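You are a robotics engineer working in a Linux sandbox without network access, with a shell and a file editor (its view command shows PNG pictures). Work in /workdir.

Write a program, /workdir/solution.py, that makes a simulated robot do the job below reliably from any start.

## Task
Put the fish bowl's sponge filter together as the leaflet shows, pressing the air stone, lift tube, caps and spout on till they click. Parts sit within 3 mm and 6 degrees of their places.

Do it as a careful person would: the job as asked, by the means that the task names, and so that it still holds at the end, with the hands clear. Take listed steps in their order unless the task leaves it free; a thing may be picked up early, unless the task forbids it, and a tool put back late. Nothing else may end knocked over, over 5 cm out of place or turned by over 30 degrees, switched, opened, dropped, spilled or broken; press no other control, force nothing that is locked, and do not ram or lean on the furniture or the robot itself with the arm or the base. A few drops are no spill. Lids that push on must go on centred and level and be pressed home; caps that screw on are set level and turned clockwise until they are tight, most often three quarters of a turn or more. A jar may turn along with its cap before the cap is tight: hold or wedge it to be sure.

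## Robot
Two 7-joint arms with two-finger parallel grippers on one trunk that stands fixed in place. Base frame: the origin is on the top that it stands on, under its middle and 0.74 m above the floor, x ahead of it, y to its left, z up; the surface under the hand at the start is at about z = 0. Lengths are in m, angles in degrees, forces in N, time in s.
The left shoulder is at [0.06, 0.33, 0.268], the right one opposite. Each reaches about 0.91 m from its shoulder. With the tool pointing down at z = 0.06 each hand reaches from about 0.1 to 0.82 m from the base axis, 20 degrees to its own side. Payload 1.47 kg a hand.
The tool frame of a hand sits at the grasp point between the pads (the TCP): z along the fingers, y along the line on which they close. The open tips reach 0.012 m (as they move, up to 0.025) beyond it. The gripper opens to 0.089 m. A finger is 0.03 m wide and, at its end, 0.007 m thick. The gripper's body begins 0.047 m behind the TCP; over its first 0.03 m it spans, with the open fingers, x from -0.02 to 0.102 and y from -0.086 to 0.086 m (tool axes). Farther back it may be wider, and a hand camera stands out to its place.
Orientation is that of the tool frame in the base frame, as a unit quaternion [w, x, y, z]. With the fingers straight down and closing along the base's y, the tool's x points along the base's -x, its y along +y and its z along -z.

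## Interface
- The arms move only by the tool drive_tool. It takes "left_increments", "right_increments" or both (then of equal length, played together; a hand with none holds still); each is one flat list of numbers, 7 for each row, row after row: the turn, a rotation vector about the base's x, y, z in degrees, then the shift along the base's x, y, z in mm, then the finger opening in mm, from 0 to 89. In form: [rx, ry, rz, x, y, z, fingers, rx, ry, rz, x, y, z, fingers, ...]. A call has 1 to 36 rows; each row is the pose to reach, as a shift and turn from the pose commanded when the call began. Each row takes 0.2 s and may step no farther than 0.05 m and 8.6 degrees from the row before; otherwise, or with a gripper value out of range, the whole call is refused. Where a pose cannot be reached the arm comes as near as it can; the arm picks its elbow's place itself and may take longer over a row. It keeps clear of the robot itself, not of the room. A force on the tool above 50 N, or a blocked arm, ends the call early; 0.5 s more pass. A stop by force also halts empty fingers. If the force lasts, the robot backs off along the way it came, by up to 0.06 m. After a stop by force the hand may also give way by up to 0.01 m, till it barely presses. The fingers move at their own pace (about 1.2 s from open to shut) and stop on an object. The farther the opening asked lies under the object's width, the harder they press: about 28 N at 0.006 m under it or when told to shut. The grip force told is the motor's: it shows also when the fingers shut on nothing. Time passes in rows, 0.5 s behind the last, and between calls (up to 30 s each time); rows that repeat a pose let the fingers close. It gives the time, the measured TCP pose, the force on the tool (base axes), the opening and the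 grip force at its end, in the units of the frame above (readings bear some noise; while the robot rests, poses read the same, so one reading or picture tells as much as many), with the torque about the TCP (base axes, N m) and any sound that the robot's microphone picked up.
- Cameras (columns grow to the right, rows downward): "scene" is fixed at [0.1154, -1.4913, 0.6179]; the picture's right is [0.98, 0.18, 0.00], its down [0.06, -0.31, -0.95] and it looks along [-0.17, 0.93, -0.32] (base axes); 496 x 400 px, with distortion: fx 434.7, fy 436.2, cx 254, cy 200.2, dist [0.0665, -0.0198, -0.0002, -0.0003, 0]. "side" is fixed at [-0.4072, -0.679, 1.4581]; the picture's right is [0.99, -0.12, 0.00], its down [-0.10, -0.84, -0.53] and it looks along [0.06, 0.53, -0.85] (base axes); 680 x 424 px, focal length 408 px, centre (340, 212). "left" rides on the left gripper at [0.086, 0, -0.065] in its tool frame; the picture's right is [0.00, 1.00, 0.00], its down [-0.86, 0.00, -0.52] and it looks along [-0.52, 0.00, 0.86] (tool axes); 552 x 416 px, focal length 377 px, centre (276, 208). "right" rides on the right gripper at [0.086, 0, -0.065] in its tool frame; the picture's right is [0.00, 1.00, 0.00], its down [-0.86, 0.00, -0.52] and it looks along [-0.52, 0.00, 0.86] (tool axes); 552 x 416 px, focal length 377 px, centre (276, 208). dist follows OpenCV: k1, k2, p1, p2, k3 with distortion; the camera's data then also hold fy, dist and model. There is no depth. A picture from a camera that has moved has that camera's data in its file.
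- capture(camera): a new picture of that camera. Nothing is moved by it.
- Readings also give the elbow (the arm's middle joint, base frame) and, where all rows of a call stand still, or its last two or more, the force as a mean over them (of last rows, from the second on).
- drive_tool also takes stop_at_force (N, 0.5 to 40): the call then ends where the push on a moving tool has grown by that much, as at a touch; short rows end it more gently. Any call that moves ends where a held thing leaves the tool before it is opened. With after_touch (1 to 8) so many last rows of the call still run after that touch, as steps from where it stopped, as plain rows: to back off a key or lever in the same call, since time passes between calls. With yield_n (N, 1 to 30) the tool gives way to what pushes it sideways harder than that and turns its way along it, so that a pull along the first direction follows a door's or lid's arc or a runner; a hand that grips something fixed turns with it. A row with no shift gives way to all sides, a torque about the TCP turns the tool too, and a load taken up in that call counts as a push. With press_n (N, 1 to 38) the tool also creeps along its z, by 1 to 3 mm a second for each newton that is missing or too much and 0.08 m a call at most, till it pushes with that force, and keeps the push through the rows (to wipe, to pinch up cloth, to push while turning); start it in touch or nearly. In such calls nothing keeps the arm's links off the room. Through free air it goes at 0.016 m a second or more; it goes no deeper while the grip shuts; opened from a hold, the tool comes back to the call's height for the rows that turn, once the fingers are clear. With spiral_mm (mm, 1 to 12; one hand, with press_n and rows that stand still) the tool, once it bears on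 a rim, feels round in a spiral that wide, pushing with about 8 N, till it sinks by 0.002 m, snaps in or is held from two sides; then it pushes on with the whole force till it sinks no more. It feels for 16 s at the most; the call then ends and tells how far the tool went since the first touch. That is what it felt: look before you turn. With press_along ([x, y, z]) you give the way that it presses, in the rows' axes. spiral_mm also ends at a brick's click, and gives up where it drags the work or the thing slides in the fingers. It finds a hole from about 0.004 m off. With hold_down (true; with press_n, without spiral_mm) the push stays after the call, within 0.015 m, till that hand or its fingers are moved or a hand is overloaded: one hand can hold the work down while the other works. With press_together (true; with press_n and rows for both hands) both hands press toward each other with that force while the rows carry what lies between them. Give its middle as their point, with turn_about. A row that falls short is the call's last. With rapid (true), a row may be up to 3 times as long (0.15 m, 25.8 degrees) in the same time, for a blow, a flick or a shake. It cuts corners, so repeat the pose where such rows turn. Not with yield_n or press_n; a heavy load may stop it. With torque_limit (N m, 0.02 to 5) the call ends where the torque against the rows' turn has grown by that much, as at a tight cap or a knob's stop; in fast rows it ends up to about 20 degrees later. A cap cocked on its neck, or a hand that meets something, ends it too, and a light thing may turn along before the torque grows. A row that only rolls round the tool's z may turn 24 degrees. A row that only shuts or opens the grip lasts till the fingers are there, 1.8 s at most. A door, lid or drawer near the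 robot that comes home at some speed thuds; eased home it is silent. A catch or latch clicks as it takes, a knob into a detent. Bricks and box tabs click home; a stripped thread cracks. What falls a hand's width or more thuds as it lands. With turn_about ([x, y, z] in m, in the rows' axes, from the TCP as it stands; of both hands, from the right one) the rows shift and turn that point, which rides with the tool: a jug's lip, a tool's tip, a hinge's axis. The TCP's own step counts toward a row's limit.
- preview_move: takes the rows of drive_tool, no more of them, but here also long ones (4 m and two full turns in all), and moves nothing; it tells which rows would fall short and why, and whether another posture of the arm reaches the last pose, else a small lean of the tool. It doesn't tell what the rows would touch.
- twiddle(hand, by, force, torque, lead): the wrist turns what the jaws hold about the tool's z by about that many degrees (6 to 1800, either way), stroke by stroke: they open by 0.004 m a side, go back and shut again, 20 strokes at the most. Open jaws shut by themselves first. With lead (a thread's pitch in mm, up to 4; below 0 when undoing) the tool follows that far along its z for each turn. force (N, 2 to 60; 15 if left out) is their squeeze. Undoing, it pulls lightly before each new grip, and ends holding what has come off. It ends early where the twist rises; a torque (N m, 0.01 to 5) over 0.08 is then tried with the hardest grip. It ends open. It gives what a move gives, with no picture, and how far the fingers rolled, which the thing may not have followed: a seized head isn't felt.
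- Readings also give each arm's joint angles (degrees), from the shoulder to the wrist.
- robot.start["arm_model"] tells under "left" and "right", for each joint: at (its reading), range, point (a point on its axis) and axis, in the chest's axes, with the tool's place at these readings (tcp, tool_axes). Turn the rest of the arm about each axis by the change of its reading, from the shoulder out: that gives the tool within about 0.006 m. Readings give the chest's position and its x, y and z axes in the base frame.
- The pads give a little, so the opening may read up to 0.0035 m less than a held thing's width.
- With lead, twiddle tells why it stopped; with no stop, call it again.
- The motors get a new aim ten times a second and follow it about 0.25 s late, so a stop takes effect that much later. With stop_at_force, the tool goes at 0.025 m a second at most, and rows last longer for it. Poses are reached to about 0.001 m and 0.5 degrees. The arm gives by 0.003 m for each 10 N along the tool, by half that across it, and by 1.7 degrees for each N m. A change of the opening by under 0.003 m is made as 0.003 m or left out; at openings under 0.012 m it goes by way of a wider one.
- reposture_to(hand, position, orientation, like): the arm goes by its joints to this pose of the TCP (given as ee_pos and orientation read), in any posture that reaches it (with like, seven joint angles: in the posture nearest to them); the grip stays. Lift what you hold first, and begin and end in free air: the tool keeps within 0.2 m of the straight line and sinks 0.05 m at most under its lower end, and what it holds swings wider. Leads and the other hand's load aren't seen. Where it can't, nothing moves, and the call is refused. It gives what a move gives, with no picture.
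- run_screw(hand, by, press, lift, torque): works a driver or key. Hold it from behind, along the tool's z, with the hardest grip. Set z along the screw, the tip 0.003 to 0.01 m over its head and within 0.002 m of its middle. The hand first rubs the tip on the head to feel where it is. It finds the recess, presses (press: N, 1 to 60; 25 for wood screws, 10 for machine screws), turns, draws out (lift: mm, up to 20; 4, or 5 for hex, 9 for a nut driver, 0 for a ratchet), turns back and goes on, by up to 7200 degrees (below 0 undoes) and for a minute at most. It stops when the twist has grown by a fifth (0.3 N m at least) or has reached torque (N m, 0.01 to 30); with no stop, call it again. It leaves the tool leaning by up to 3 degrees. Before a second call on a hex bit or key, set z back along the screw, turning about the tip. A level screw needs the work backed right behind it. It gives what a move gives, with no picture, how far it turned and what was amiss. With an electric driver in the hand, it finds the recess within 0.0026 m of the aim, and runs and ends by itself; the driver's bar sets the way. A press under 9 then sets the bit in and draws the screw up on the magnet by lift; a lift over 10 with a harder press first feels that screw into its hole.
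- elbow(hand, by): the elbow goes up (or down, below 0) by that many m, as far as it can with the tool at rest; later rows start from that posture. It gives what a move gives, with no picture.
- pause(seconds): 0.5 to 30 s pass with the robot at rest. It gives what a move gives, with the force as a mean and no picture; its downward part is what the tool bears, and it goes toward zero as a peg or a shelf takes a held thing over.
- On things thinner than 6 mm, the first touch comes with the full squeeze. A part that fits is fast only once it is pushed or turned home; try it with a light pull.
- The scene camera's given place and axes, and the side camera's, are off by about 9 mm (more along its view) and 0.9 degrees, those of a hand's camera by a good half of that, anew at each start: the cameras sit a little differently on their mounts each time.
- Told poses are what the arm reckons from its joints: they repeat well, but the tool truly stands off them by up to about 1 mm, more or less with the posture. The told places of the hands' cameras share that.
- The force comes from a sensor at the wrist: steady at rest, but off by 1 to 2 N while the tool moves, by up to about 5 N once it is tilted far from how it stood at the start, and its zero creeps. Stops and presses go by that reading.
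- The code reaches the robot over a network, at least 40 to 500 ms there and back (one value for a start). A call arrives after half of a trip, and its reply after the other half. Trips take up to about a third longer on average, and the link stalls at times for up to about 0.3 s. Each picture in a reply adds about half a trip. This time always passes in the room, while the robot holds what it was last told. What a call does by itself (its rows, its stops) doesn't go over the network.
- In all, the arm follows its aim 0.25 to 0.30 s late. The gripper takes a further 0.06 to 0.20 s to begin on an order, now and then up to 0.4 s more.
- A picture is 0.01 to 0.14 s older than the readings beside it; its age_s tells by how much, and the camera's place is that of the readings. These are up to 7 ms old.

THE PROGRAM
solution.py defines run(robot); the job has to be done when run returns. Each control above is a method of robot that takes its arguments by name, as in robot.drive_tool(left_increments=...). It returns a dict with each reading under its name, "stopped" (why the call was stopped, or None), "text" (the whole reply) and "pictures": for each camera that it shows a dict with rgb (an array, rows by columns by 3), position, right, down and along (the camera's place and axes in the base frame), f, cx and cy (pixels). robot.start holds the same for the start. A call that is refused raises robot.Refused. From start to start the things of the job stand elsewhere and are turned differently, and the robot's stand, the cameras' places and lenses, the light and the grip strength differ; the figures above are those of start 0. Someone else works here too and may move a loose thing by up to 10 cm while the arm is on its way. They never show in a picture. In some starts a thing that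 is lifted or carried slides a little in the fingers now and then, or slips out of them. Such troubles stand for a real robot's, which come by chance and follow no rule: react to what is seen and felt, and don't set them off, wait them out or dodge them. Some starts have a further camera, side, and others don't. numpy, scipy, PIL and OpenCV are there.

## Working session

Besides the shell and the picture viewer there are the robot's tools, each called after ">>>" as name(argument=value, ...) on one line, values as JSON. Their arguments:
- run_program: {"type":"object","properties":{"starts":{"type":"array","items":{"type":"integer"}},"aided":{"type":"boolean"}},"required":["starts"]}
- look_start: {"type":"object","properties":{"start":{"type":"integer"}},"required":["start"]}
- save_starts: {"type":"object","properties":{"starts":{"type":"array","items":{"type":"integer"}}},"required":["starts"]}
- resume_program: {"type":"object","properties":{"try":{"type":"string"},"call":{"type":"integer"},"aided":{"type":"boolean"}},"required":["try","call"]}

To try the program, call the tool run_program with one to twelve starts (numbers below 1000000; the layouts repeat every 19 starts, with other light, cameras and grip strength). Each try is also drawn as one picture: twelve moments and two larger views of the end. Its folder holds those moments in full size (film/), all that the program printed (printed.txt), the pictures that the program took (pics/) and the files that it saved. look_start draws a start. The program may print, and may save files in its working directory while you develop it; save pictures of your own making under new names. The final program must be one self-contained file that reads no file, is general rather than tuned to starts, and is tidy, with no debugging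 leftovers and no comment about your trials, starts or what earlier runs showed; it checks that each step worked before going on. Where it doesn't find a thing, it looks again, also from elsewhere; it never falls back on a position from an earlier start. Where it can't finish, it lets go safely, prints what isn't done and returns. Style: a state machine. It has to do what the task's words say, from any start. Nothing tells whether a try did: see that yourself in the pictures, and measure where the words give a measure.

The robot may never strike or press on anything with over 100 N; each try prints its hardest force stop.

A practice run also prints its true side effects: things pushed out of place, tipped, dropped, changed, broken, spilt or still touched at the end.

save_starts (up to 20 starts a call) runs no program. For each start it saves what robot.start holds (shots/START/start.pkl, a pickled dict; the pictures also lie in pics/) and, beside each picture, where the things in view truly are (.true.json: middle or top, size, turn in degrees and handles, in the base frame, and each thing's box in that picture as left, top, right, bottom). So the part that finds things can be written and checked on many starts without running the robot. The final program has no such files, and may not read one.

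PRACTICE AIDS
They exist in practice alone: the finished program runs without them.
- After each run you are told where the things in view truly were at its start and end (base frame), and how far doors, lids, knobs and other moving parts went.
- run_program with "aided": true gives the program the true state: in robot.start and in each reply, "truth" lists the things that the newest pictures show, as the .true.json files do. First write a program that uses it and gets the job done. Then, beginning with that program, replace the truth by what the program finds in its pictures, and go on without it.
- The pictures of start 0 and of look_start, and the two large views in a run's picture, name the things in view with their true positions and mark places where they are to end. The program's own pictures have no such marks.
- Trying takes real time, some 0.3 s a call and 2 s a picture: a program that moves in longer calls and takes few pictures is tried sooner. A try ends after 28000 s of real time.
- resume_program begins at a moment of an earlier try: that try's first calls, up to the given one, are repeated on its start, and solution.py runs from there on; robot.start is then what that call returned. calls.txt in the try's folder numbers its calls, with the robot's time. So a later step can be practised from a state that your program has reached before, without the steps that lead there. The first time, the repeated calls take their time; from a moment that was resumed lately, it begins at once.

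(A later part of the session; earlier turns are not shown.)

View /tmp/a.png

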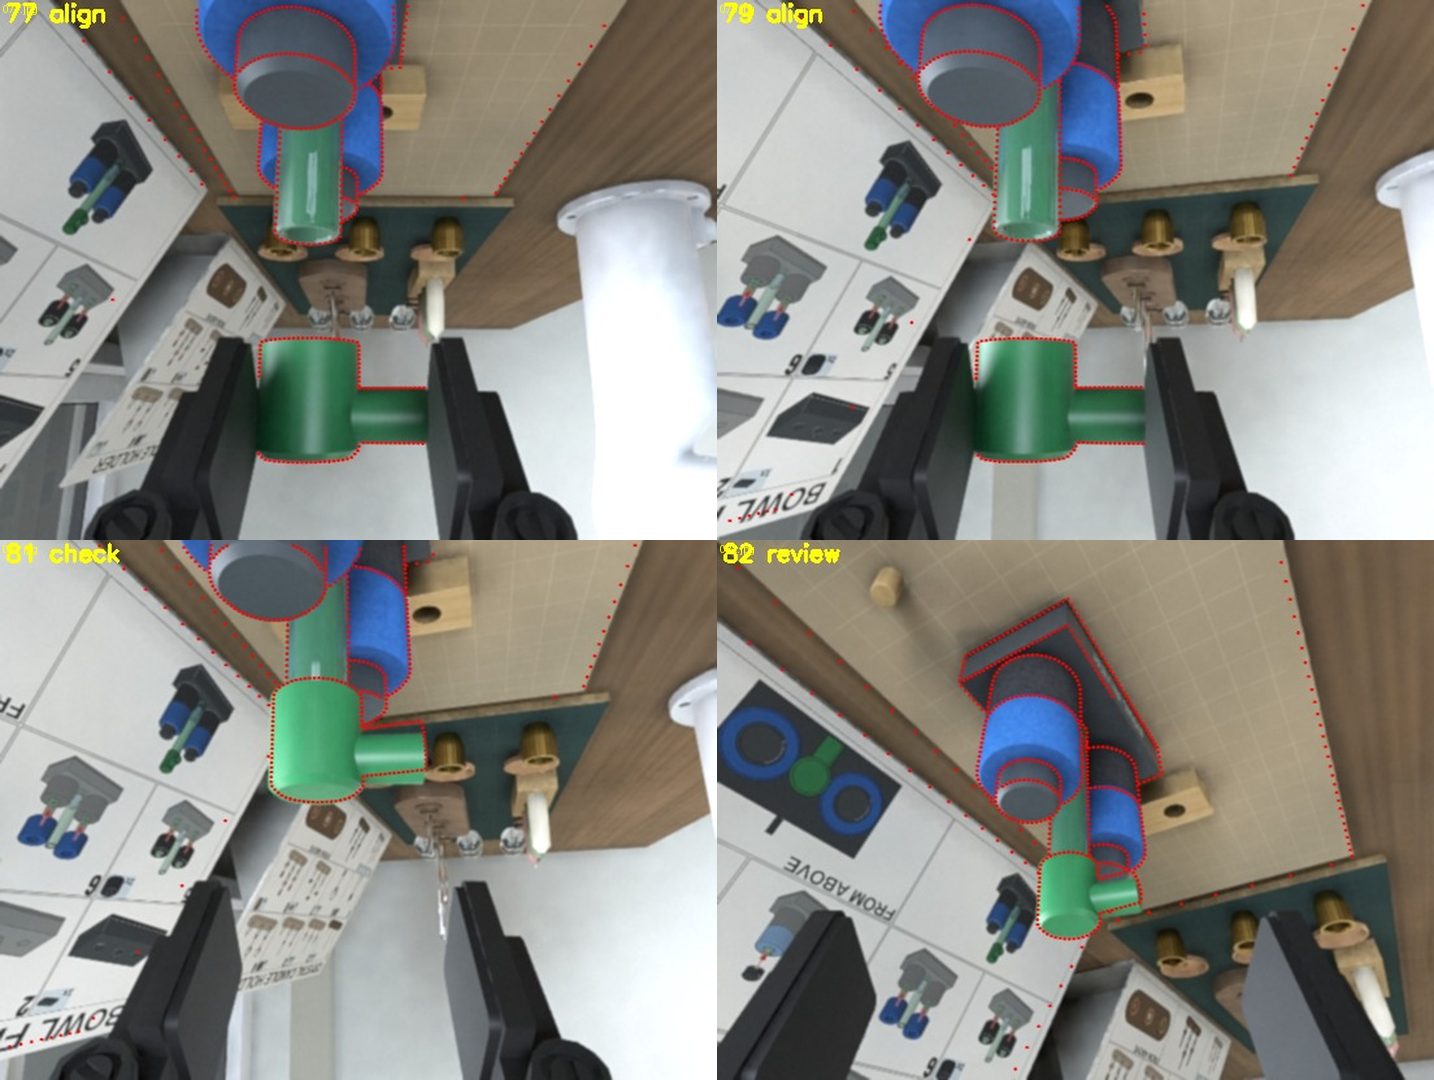

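```bash
cd /workdir; wc -l src/*.py; cat dev/build.sh; cat dev/ed.py; cat src/p0_geometry.py src/p1_motion.py
```

```text
  395 src/p0_geometry.py
  355 src/p1_motion.py
  338 src/p2_vision.py
  197 src/p3_bench.py
  269 src/p4_plan.py
  555 src/p5_job.py
 2109 total
#!/bin/bash
# build.sh [setbacks [snapshot]] -> development build ; build.sh final -> clean build
cd /workdir
if [ "$1" = final ]; then cat src/p[0-9]_*.py > solution.py; else (cat src/p[0-9]_*.py dev/hooks.py; echo "SETBACKS=${1:-25}"; [ -n "$2" ] && echo "RESUME='$(base64 -w0 $2)'") > solution.py; fi
python3 -c "import ast;ast.parse(open('solution.py').read())" && wc -l solution.py; python3 -m pyflakes solution.py 2>/dev/null | head
def sub(f,a,b,n=1):
    f='/workdir/'+f; s=open(f).read(); assert s.count(a)>=1,(f,a); assert n==0 or s.count(a)==1,('many',f,a); open(f,'w').write(s.replace(a,b))
def cut(f,a,b,new):
    """replace from the start of a up to the start of b"""
    f='/workdir/'+f; s=open(f).read(); i=s.index(a); j=s.index(b,i) if b else len(s); open(f,'w').write(s[:i]+new+s[j:])
G,M,V,B,P,J=['src/p%s.py'%n for n in('0_geometry','1_motion','2_vision','3_bench','4_plan','5_job')]
H='dev/hooks.py'
"""Puts the fish bowl's sponge filter together, as a state machine.

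The hand cameras find the parts by colour and measure them by their outlines. Each part is
gripped, stood up or laid anew where its lie needs that, led onto its seat by feel, pressed till
it clicks and then checked in a picture. Lengths are in metres and angles in degrees; the sizes
of shapes are written in millimetres.
"""
import itertools
from dataclasses import dataclass, field, replace
from enum import Enum, auto
from functools import cached_property, lru_cache

import cv2
import numpy as np
from scipy.spatial import ConvexHull
from scipy.spatial.transform import Rotation

MM = 0.001
X, Y, Z = np.eye(3)
TOOL_DOWN = np.diag([-1.0, 1.0, -1.0])


class Trouble(Exception):
    """A step did not go as planned."""


class NoWay(Trouble):
    """An arm can't get to a pose; it has touched nothing."""


# ---------------------------------------------------------------- geometry

def norm(v):
    return float(np.linalg.norm(v))


def unit(v):
    return np.asarray(v, float) / max(norm(v), 1e-12)


def level(v):
    return np.array([v[0], v[1], 0.0])


def heading(v):
    return float(np.degrees(np.arctan2(v[1], v[0])))


def toward(degrees):
    return np.array([np.cos(np.radians(degrees)), np.sin(np.radians(degrees)), 0.0])


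def wrap(degrees):
    return (degrees + 180) % 360 - 180


def angle(a, b):
    return float(np.degrees(np.arccos(np.clip(unit(a) @ unit(b), -1, 1))))


def turn(vector):
    """The rotation matrix of a rotation vector."""
    return cv2.Rodrigues(np.radians(np.asarray(vector, float)))[0]


def turn_vector(matrix):
    return Rotation.from_matrix(matrix).as_rotvec(degrees=True)


def swing(a, b):
    """The rotation vector of the shortest turn from direction a to direction b."""
    return unit(np.cross(a, b)) * angle(a, b)


class Pose:
    def __init__(self, position=(0, 0, 0), axes=np.eye(3)):
        self.p = np.array(position, float)
        self.R = np.array(axes, float)

    def __matmul__(self, other):
        if isinstance(other, Pose):
            return Pose(self.R @ other.p + self.p, self.R @ other.R)
        return np.asarray(other) @ self.R.T + self.p

    @property
    def axis(self):
        return self.R[:, 2]

    def inverse(self):
        return Pose(-self.R.T @ self.p, self.R.T)

    def shifted(self, shift):
        return Pose(self.p + shift, self.R)

    def turned(self, vector, about):
        matrix = turn(vector)
        return Pose(about + matrix @ (self.p - about), matrix @ self.R)

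    def blend(self, other, share):
        vector = turn_vector(other.R @ self.R.T)
        return Pose(self.p + share * (other.p - self.p), turn(share * vector) @ self.R)


class Solid:
    """A convex body, kept as its corners and as the planes of its faces."""

    def __init__(self, corners):
        self.corners = np.asarray(corners, float)
        self.planes = np.unique(ConvexHull(self.corners).equations.round(6), axis=0)
        self.middle = self.corners.mean(0)
        self.radius = np.linalg.norm(self.corners - self.middle, axis=1).max()

    def crossing(self, origins, directions):
        """Where lines enter and leave the body, as multiples of their directions."""
        room = -(origins @ self.planes[:, :3].T + self.planes[:, 3])
        speed = directions @ self.planes[:, :3].T
        speed = np.where(np.abs(speed) < 1e-9, 1e-9, speed)
        steps = room / speed
        return (np.where(speed < 0, steps, -np.inf).max(-1),
                np.where(speed > 0, steps, np.inf).min(-1))

    def skin(self, spacing):
        """Points all over the body's surface."""
        low, high = self.corners.min(0), self.corners.max(0)
        ticks = [np.linspace(a + 1e-5, b - 1e-5, int((b - a) / spacing) + 2) for a, b in zip(low, high)]
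        points = []
        for k, direction in enumerate(np.eye(3)):
            grid = np.array(list(itertools.product(*ticks[:k], [0.0], *ticks[k + 1:])))
            enter, leave = self.crossing(grid, direction)
            hit = enter < leave
            points += [grid[hit] + steps[hit, None] * direction for steps in (enter, leave)]
        return np.vstack(points)


def circle(radius, height, count=32):
    angles = np.arange(count) * 2 * np.pi / count
    return np.c_[radius * np.cos(angles), radius * np.sin(angles), np.full(count, float(height))] * MM


def drum(*rings, frame=Pose()):
    """A round body from its rings (radius, height)."""
    return Solid(frame @ np.vstack([circle(1.003 * r, z) for r, z in rings]))


def block(xs, ys, zs):
    return Solid(np.array(list(itertools.product(xs, ys, zs))) * MM)


def prism(outline, axis, ends):
    """A flat outline, drawn out along an axis."""
    return Solid(np.array([np.insert(corner, axis, end) for corner in outline for end in ends]) * MM)


def sideways(height):
    """The frame of a pipe that points along x at this height."""
    return Pose([0, 0, height * MM], turn(90 * Y))


# ---------------------------------------------------------------- the kit

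@dataclass(eq=False)
class Kind:
    """A sort of thing. Its z runs up its axis, from the end that is lowest once it is fitted.

    Rims are edges on its end faces, the socket is the radius of the hole in its lower end, and
    the bite is how far down from its upper end the fingers take it.
    """
    name: str
    colour: str
    solids: list
    radius: float = 0.0
    length: float = 0.0
    rims: list = field(default_factory=list)
    socket: float = 0.0
    bite: float = 0.0
    squeeze: float = 0.007
    stands: bool = True
    clicks: bool = False

    def __post_init__(self):
        self.corners = np.vstack([solid.corners for solid in self.solids])
        self.middle = self.length / 2 * Z

    def pinched(self, width):
        """The shape between fingers that close along its y; sponges give."""
        if self not in SPONGES:
            return self
        scale = [1, min(1, (width + MM) / (2 * self.radius)), 1]
        return replace(self, solids=[Solid(solid.corners * scale) for solid in self.solids],
                       rims=[rim * scale for rim in self.rims])


@dataclass(eq=False)
class Thing:
    kind: Kind
    pose: Pose

    @property
    def middle(self):
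        return self.pose @ self.kind.middle

    @property
    def corners(self):
        return self.pose @ self.kind.corners

    @property
    def tilt(self):
        return angle(self.pose.axis, Z)

    def flipped(self):
        """The same thing, end for end."""
        return Thing(self.kind, self.pose.turned(180 * self.pose.R[:, 0], self.middle))


def sponge(name, colour):
    return Kind(name, colour, [drum((21, 0), (22.5, 1.5), (22.5, 29.5), (21, 31))], 0.0225, 0.031,
                rims=[circle(7.3, 31), circle(7.3, 0)], bite=0.014, squeeze=0.012)


BOARD_TOP = 0.009
HOLE_Y = 0.034
NOZZLE_LENGTH, NOZZLE_HEIGHT, NOZZLE_RADIUS = 0.030, 0.018, 0.0065
SPOUT_ROLL = 77.5
FOOT = Kind("foot", "dark",
            [block((-32, 32), (-57, 57), (0, 24)), drum((5.9, 24), (5.9, 31.5)),
             drum((2, 31.5), (2, 38)), drum((2.2, 32), (2.2, 44), frame=sideways(12))],
            0.032, 0.024,
            rims=[circle(7.1, 24) + side * HOLE_Y * Y for side in (-1, 1)]
            + [np.array(list(itertools.product((-32, 32), (-57, 57), [24]))) * MM])
STONE = Kind("air stone", "pale", [drum((5, 0), (5, 21.5), (4, 22.5))], 0.005, 0.0225,
             socket=0.0022, bite=0.013, stands=False, clicks=True)
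LIFT = Kind("lift tube", "clear", [drum((9.2, 8), (9.2, 98)), drum((9.5, 0), (9.5, 8))], 0.0092, 0.098,
            bite=0.03, stands=False, clicks=True)
STRAINER = Kind("strainer tube", "green",
                [drum((7, 20), (7, 91)), drum((9.5, 18), (9.5, 20)), drum((6.7, 0), (6.7, 18))], 0.007, 0.091,
                bite=0.03, stands=False)
COARSE = sponge("coarse sponge", "dark")
FINE = sponge("fine sponge", "blue")
CAP = Kind("cap", "dark", [drum((13.4, 0), (13.4, 11.3), (11.7, 13))], 0.0134, 0.013,
           rims=[circle(13.4, 11.3), circle(7.1, 0)], socket=0.007, bite=0.0115, clicks=True)
SPOUT = Kind("spout", "green",
             [drum((12.8, 0), (12.8, 26.2), (11, 28)), drum((6.5, 11), (6.5, 30), frame=sideways(18))],
             0.0128, 0.028, rims=[circle(9.2, 0)], socket=0.009, bite=0.022, clicks=True)
TUBES = (LIFT, STRAINER)
SPONGES = (COARSE, FINE)

BOARD = Kind("board", "board", [block((-110, 110), (-260, 260), (0, 9))])
RACK = Kind("rack", "board", [block((-52, 52), (-17, 17), (0, 18))])
PEG = Kind("peg", "board", [drum((7, 0), (7, 15))])
MAT = Kind("mat", "mat", [block((-110, 110), (0, 500), (0, 9))])
LEAFLET = Kind("leaflet", "paper", [prism([(0, 0), (193, 265), (193, 0)], 1, (-210, 210))])
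OTHER_LEAFLET = Kind("other leaflet", "paper", [prism([(0, 0), (193, 265), (193, 0)], 1, (0, 600))])
OTHER_KIT = Kind("other kit", "mat", [prism([(20, 0), (20, 46), (130, 46), (130, 0)], 0, (-110, 110)),
                                      prism([(130, 0), (130, 60), (200, 220), (500, 220), (500, 0)], 0, (-120, 120))])
MAST = Kind("mast", "dark", [drum((68, 0), (68, 1000))])
ARM_BASE = Kind("arm base", "paper", [drum((70, 0), (70, 1000))])


@dataclass(eq=False)
class Seat:
    """A part's place, with the heights over the foot's underside where it ends and where it goes on."""
    kind: Kind
    side: int
    height: float
    entry: float
    goes_on: Kind
    part: Thing = None

    @property
    def depth(self):
        return self.entry - self.height

    @property
    def hover(self):
        """The height over its place at which the part leaves the seat in view."""
        return self.depth + 2 * self.kind.radius + 0.006

    def pose(self, foot):
        """The part's x, which is the spout's nozzle, points away from the foot's air inlet."""
        return foot.pose @ Pose([0, self.side * HOLE_Y, self.height], turn(180 * Z))


def leaflet_steps():
    pairs = [(STRAINER, 0.006, 0.024, FOOT), (COARSE, 0.026, 0.097, STRAINER),
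             (FINE, 0.057, 0.097, STRAINER), (CAP, 0.089, 0.097, STRAINER)]
    return ([Seat(STONE, 0, 0.032, 0.038, FOOT), Seat(LIFT, 0, 0.024, 0.0545, FOOT)]
            + [Seat(kind, side, *rest) for kind, *rest in pairs for side in (1, -1)]
            + [Seat(SPOUT, 0, 0.114, 0.122, LIFT)])


# ---------------------------------------------------------------- the gripper's shape

def tip_reach(width):
    """How far the finger tips stand out beyond the TCP at this opening."""
    return float(np.sqrt(0.055 ** 2 - (width / 2 - 0.008935) ** 2) - 0.030039)


@lru_cache(maxsize=None)
def finger_solids(width_mm):
    """Each finger's pad, plate and backing."""
    tip, half = tip_reach(width_mm * MM) / MM, width_mm / 2
    layers = [([(15, -42), (15, -3.7), (12.5, -1.2)], 0, 2), ([(14, -42), (14, -0.8)], 2, 8),
              ([(7, -44), (7, -12.5)], 2, 14.6)]
    return [prism([(front * x, tip + z) for x, z in outline for front in (-1, 1)], 1,
                  (side * (half + inner), side * (half + outer)))
            for outline, inner, outer in layers for side in (-1, 1)]


@lru_cache(maxsize=None)
def link_solids(width_mm):
    tip, half = tip_reach(width_mm * MM) / MM, width_mm / 2
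    outline = [(0, -42), (16, -42), (46, -70), (46, -88), (0, -88)]
    return [prism([(side * (half + y), tip + z) for y, z in outline], 0, (-15, 15)) for side in (-1, 1)]


@lru_cache(maxsize=None)
def body_skin():
    body = [block((-24, 24), (-55, 55), (-75, -42)), block((-39, 39), (-55, 55), (-150, -70)),
            block((30, 112), (-17, 17), (-100, -56)), drum((50, -290), (50, -150))]
    return np.vstack([solid.skin(0.012) for solid in body])


@lru_cache(maxsize=None)
def finger_skin(width_mm):
    """Points all over the fingers, in the tool's frame."""
    return np.vstack([solid.skin(0.007) for solid in finger_solids(width_mm)])


@lru_cache(maxsize=None)
def tip_skin(width_mm):
    """A few points that outline the finger tips."""
    tip = tip_reach(width_mm * MM) / MM
    section = [(x, y, -0.8) for x in (-14, -7, 0, 7, 14) for y in (0, 4, 8)]
    section += [(x, y, -12.5) for x, y in ((-15, 0), (-14, 8), (-7, 14.6), (7, 14.6), (14, 8), (15, 0))]
    return np.array([(x, side * (width_mm / 2 + y), tip + z) for x, y, z in section for side in (-1, 1)]) * MM


@lru_cache(maxsize=None)
def bulk_skin(width_mm):
    """Points all over the rest of the hand."""
    return np.vstack([solid.skin(0.01) for solid in link_solids(width_mm)] + [body_skin()])


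@lru_cache(maxsize=None)
def kind_skin(kind):
    return np.vstack([solid.skin(0.005) for solid in kind.solids])


class Relief:
    """A map of how high things stand on the table."""
    CELL = 0.002
    CORNER = np.array([-0.2, -0.9])
    SHAPE = (550, 900)

    def __init__(self, things, ground=None):
        self.heights = np.zeros(self.SHAPE, np.float32) if ground is None else ground.copy()
        self.charts = {}
        for thing in things:
            for solid in thing.kind.solids:
                self.add(solid, thing.pose)

    @classmethod
    def cells(cls, points):
        index = np.rint((points[..., :2] - cls.CORNER) / cls.CELL).astype(int)
        return np.clip(index[..., 0], 0, cls.SHAPE[0] - 1), np.clip(index[..., 1], 0, cls.SHAPE[1] - 1)

    @classmethod
    def places(cls, rows, columns):
        return np.stack([cls.CORNER[0] + rows * cls.CELL, cls.CORNER[1] + columns * cls.CELL,
                         np.zeros(np.shape(rows))], -1)

    def add(self, solid, pose):
        rows, columns = self.cells(pose @ solid.corners)
        window = np.s_[rows.min():rows.max() + 1, columns.min():columns.max() + 1]
        back = pose.inverse()
        enter, leave = solid.crossing(back @ self.places(*np.mgrid[window]), back.R @ Z)
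        self.heights[window] = np.maximum(self.heights[window], np.where(enter < leave, leave, 0))

    def grown(self, margin):
        """The greatest height within a margin round each cell."""
        size = 2 * int(round(margin / self.CELL)) + 1
< truncated lines 402-453 >
...nts[3] > 25 else None
            slopes = np.c_[np.cross(axes, pose.p - points), 0.3 * axes][free].T
            step = np.degrees(np.linalg.solve(slopes.T @ slopes + 1e-4 * np.eye(6), slopes.T @ error))
            joints[free] += step * min(1, 25 / np.abs(step).max())
        return None

    def strain(self, joints):
        """How awkward a posture is: stretched, folded, or with the wrist straight or twisted."""
        return (max(0, 60 - joints[3]) / 12 + max(0, joints[3] - 160) / 10 + max(0, 30 - joints[5]) / 8
                + max(0, joints[5] - 125) / 15 + max(0, abs(joints[4]) - 60) / 25
                + max(0, abs(joints[6]) - 135) / 20)

    def forearm_gap(self, joints, relief):
        points = self.forward(joints)[1]
        line = points[5] + np.linspace(0, 0.5, 4)[:, None] * (points[3] - points[5])
        return relief.gap(line, 0.05) - 0.075


class Rig:
    """The robot with its newest readings and the sounds that it has heard."""

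    def __init__(self, robot):
        self.robot = robot
        self.readings = dict(robot.start)
        self.sounds = []

    def call(self, control, **arguments):
        try:
            reply = getattr(self.robot, control)(**arguments)
        except self.robot.Refused as refusal:
            raise Trouble(f"{control} was refused: {refusal}") from refusal
        if control not in ("capture", "preview_move"):
            self.readings.update(reply)
        if reply.get("heard"):
            self.sounds.append(str(reply["heard"]))
        return reply

    def clicks(self):
        return sum("snap" in sound or "click" in sound for sound in self.sounds)


def lean_and_yaw(axes):
    """Splits a tool's orientation into a lean from straight down and a turn about the vertical."""
    lean = swing(-Z, axes[:, 2])
    return lean, heading((turn(-lean) @ axes @ TOOL_DOWN)[:, 0])


def tool_axes(yaw, lean=(0, 0, 0)):
    return turn(lean) @ turn(yaw * Z) @ TOOL_DOWN


def spaced(path, step, degrees=7.5, ease=True):
    """Rows along a path of poses that keep to a step and, if eased, start and end slowly."""
    lengths = [max(norm(b.p - a.p) / step, norm(turn_vector(b.R @ a.R.T)) / degrees, 1e-9)
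               for a, b in zip(path, path[1:])]
    marks = np.r_[0, np.cumsum(lengths)]
    count = int(np.ceil(marks[-1] - 1e-6))
    speeds = np.r_[0.3, 0.7, np.ones(max(0, count - 2)), 0.7, 0.3] if ease else np.ones(count)
    rows = []
    for mark in np.cumsum(speeds) / speeds.sum() * marks[-1]:
        k = min(np.searchsorted(marks, mark, "right"), len(lengths)) - 1
        rows.append(path[k].blend(path[k + 1], min(1.0, (mark - marks[k]) / lengths[k])))
    return rows


class Hand:
    """One arm with its gripper and its camera."""
    OPEN = 0.088
    MARGINS = (0.014, 0.006)
    CEILING = 0.42

    def __init__(self, rig, name):
        start = rig.robot.start
        self.rig, self.name = rig, name
        self.chain = Chain(start["arm_model"][name],
                           Pose(start["chest position"], np.array(start["chest axes"], float).T))
        self.side = float(np.sign(self.chain.shoulder[1]))
        self.told_mount = self.pose.inverse() @ camera_pose(start["pictures"][name])
        self.mount = self.told_mount
        self.calibrated = False
        self.tint = None
        self.opening = self.OPEN
        self.load = None
        self.trail = []

    def reading(self, key):
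        return self.rig.readings[f"{self.name}_{key}"]

    @property
    def pose(self):
        w, x, y, z = self.reading("orientation")
        return Pose(self.reading("ee_pos"), Rotation.from_quat([x, y, z, w]).as_matrix())

    @property
    def joints(self):
        return np.array(self.reading("joint angles"), float)

    @property
    def width(self):
        return float(self.reading("gripper_width"))

    @property
    def force(self):
        return np.array(self.reading("force"), float)

    @property
    def is_propped(self):
        """Whether something between the fingers pushes back."""
        return self.width > self.opening + 0.0025 or self.reading("grasp_force") > 1.0

    def skin(self, opening=None):
        """Points all over the hand and what it holds, in the tool's frame."""
        width = round((self.width if opening is None else opening) / MM)
        load = [self.load.pose @ kind_skin(self.load.kind)] if self.load else []
        return np.vstack([finger_skin(width), bulk_skin(width)] + load)

    def increments(self, rows, origin):
        """Rows in the robot's form; their turns run on past half a circle."""
        values, last = [], np.zeros(3)
        for row in rows:
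            vector = turn_vector(row.R @ origin.R.T)
            last = min(vector, vector - 360 * unit(vector), key=lambda v: norm(v - last))
            values += [*last, *(row.p - origin.p) / MM, self.opening / MM]
        return {f"{self.name}_increments": [float(value) for value in values]}

    def drive(self, rows, **options):
        """Plays poses, reckoned from the measured one. Tells whether all of them were reached."""
        origin = self.pose
        while rows:
            batch = list(itertools.takewhile(lambda row: norm(turn_vector(row.R @ origin.R.T)) < 150, rows[:36]))
            reply = self.rig.call("drive_tool", **self.increments(batch, origin), **options)
            if reply["stopped"] or "out of reach" in reply["text"]:
                return False
            origin, rows = batch[-1], rows[len(batch):]
        return True

    def can_follow(self, rows):
        picks = np.unique(np.linspace(0, len(rows) - 1, 36).round().astype(int))
        try:
            reply = self.rig.call("preview_move", **self.increments([rows[k] for k in picks], self.pose))
        except Trouble:
            return False
        return "fall short" not in reply["text"]

    def move(self, goal, step=0.02, **options):
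        """A straight move."""
        guarded = "stop_at_force" in options
        return self.drive(spaced([self.pose, goal], step, ease=not guarded), **options)

    def settle(self, goal, point=(0, 0, 0.02), tolerance=(0.0005, 0.0005, 0.0007)):
        """Takes out what is left between the measured pose and the goal, at a point in the tool's frame."""
        for _ in range(3):
            pose = self.pose
            miss, askew = goal @ point - pose @ point, norm(turn_vector(goal.R @ pose.R.T)) > 1.0
            if norm(miss / tolerance) < 1 and not askew:
                return
            end = goal if askew else pose.shifted(miss)
            self.drive(spaced([pose, end], 0.005, ease=False) + [end])

    def feel(self, goal, slow_end, force=3.0):
        """Goes straight to a pose, slowly over the last stretch. Tells whether it got there untouched."""
        start = self.pose
        brake = start.blend(goal, max(0.0, 1 - slow_end / max(norm(goal.p - start.p), 1e-6)))
        rows = spaced([start, brake], 0.004, 2, ease=False) + spaced([brake, goal], 0.001, 1, ease=False)
        return self.drive(rows, stop_at_force=force)

    def sink(self, way, slow_end, force):
        return self.feel(self.pose.shifted(-way * Z), slow_end, force)

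    def spiral(self, force):
        """Feels round on a rim till what the hand holds sinks in."""
        self.drive([self.pose] * 2, press_n=force, spiral_mm=4, press_along=[0, 0, -1])

    def press(self, way, most, unloaded):
        """Pushes down in small steps till a click, keeping the push straight although the arm gives."""
        line, clicks = self.pose, self.rig.clicks()
        outward = unit(level(line.p - self.chain.shoulder))
        for _ in range(30):
            pose, force = self.pose, self.force - unloaded
            if self.rig.clicks() > clicks or force[2] > most or pose.p[2] < line.p[2] - way:
                return
            aside = 0.5 * level(line.p - pose.p) + 0.00015 * level(force) - 0.0006 * outward * (force[2] > 2)
            if not self.drive([Pose(pose.p + aside - 0.0015 * Z, line.R)] * 2):
                return

    def relax(self, unloaded):
        """Gives way till nothing pushes on the tool."""
        for _ in range(6):
            force = self.force - unloaded
            if norm(force) < 2.0:
                return
            outward = unit(level(self.pose.p - self.chain.shoulder))
            self.drive([self.pose.shifted(0.00015 * force + force[2] * (0.00025 * Z + 0.00018 * outward))] * 2)

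    def fingers(self, opening):
        self.opening = float(np.clip(opening, 0, self.OPEN))
        self.drive([self.pose] * 3)

    def between(self, a, b, share):
        """A point on the way from a to b: straight, or round the arm's own base if that is near."""
        base = level(self.chain.shoulder)
        point = a + share * (b - a)
        least = min(0.36, (1 - share) * norm(level(a) - base) + share * norm(level(b) - base))
        return point + unit(level(point) - base) * max(0, least - norm(level(point) - base))

    def routes(self, goal, joints):
        """Paths to a pose, the wrist turning the way that it has room for."""
        start = self.pose
        (lean0, yaw0), (lean1, yaw1) = lean_and_yaw(start.R), lean_and_yaw(goal.R)
        bearing = heading(goal.p - self.chain.shoulder) - heading(start.p - self.chain.shoulder)
        roll = (joints[6] - self.joints[6]) * self.side + wrap(bearing)
        sweep = roll + wrap(yaw1 - yaw0 - roll)
        middle = (start.p + goal.p) / 2
        open_air = np.array([0.3, np.clip(middle[1] * self.side, -0.1, 0.1) * self.side, middle[2]])
        for stops in ([(start.p, 0), (goal.p, 1)],
                      [(start.p, 0), (open_air, 0.5), (goal.p, 1)],
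                      [(start.p, 0), (open_air, 0), (open_air, 1), (goal.p, 1)]):
            path = []
            for (a, share_a), (b, share_b) in zip(stops, stops[1:]):
                count = 2 + int(max(norm(b - a) / 0.01, abs(sweep * (share_b - share_a)) / 5,
                                    norm(lean1 - lean0) / 3))
                for k in np.linspace(0, 1, count):
                    share = share_a + k * (share_b - share_a)
                    path.append(Pose(self.between(a, b, k),
                                     tool_axes(yaw0 + share * sweep, lean0 + share * (lean1 - lean0))))
            yield path

    def raised(self, path, relief):
        """The path, lifted over all that stands under it; None where it can't be."""
        skin = np.vstack([self.skin(), self.skin(self.opening)[::3]])
        ceiling = max(self.CEILING, path[0].p[2], path[-1].p[2]) + 0.001
        options = np.array([pose.p[2] + np.maximum(0, self.MARGINS[0] - np.array(relief.gaps(pose @ skin, self.MARGINS)))
                            for pose in path])
        needed = np.where(options < ceiling, options, -1).max(1)
        if needed.min() < 0:
            return None
        needed = cv2.dilate(needed[:, None], np.ones((5, 1)))[:, 0]
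        heights = np.minimum(np.maximum.accumulate(needed), np.maximum.accumulate(needed[::-1])[::-1])
        return [path[0]] + [pose.shifted((z - pose.p[2]) * Z) for pose, z in zip(path, heights)] + [path[-1]]

    def travel(self, goal, relief):
        """Goes to a pose in free air, over the top of all that is in the way."""
        joints = self.chain.solve(goal)
        if joints is None:
            raise NoWay(f"the {self.name} arm does not reach there")
        if self.load is None and self.contorted():
            self.unwind(goal, relief)
        for remedy in (self.retrace, self.unwind, None):
            for route in self.routes(goal, joints):
                if self.follow(route, relief):
                    return
            if remedy:
                remedy(goal, relief)
        raise NoWay(f"the {self.name} arm finds no way there")

    def follow(self, path, relief):
        """Drives along a path, lifted as far as it has to be, if the arm can do that."""
        path = self.raised(path, relief)
        if path is None:
            return False
        rows = spaced(path, 0.04 if self.load is None else 0.025)
        if not self.can_follow(rows):
            return False
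        if not self.drive(rows + rows[-1:]):
            raise Trouble(f"the {self.name} arm was stopped on its way")
        self.trail = rows[::-1][:14]
        return True

    def retrace(self, goal, relief):
        """Backs out of a tight place along the way that led there."""
        if self.trail and norm(self.trail[0].p - self.pose.p) < 0.05:
            rows = spaced([self.pose] + self.trail, 0.02)
            if all(relief.gap(row @ self.skin(), 0.004) > 0.004 for row in rows[3:]) and self.can_follow(rows):
                self.drive(rows)
        self.trail = []

    def contorted(self):
        """Whether the elbow has drifted far aside, or a joint close to its end."""
        joints, upright = self.joints, self.chain.solve(self.pose)
        if upright is None or np.abs(joints[[0, 2, 4]]).max() > 140:
            return upright is not None
        return norm(self.chain.forward(joints)[1][3] - self.chain.forward(upright)[1][3]) > 0.17

    def unwind(self, goal, relief):
        """Rises into the open and takes a fresh posture there, turned like the goal."""
        start = self.pose
        spot = np.array([0.3, 0.08 * self.side, 0.33])
        for axes, height in itertools.product((start.R, tool_axes(lean_and_yaw(start.R)[1])), (0.33, start.p[2])):
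            turned = [start.blend(Pose(level(spot) + height * Z, axes), k) for k in np.linspace(0, 1, 30)]
            path = [Pose(self.between(start.p, turned[-1].p, k / 29), pose.R) for k, pose in enumerate(turned)]
            if self.follow(path + [Pose(spot, axes)], relief):
                break
        if self.pose.p[2] < 0.28:
            raise Trouble(f"the {self.name} arm can't get into the open")
        for yaw in (lean_and_yaw(goal.R)[1], 90 * self.side):
            fresh = Pose(spot, tool_axes(yaw))
            joints = self.chain.solve(fresh)
            if joints is not None:
                x, y, z, w = Rotation.from_matrix(fresh.R).as_quat()
                self.rig.call("reposture_to", hand=self.name, position=spot.tolist(),
                              orientation=[float(v) for v in (w, x, y, z)], like=joints.tolist())
                return

    @property
    def parking(self):
        return Pose(level(self.chain.shoulder) + [0.08, 0.46 * self.side, 0.34], tool_axes(-120 * self.side))

    def view_pose(self, target, distance, bearing, slant):
        """The tool's pose that has the camera look at a target from a bearing, slanted from above."""
        along = -(np.sin(np.radians(slant)) * toward(bearing) + np.cos(np.radians(slant)) * Z)
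        right = toward(bearing - 90)
        camera = Pose(target - distance * along, np.c_[right, np.cross(along, right), along])
        return camera @ self.mount.inverse()

    def look(self):
        return View(self.rig.call("capture", camera=self.name)["pictures"][self.name], self)
```

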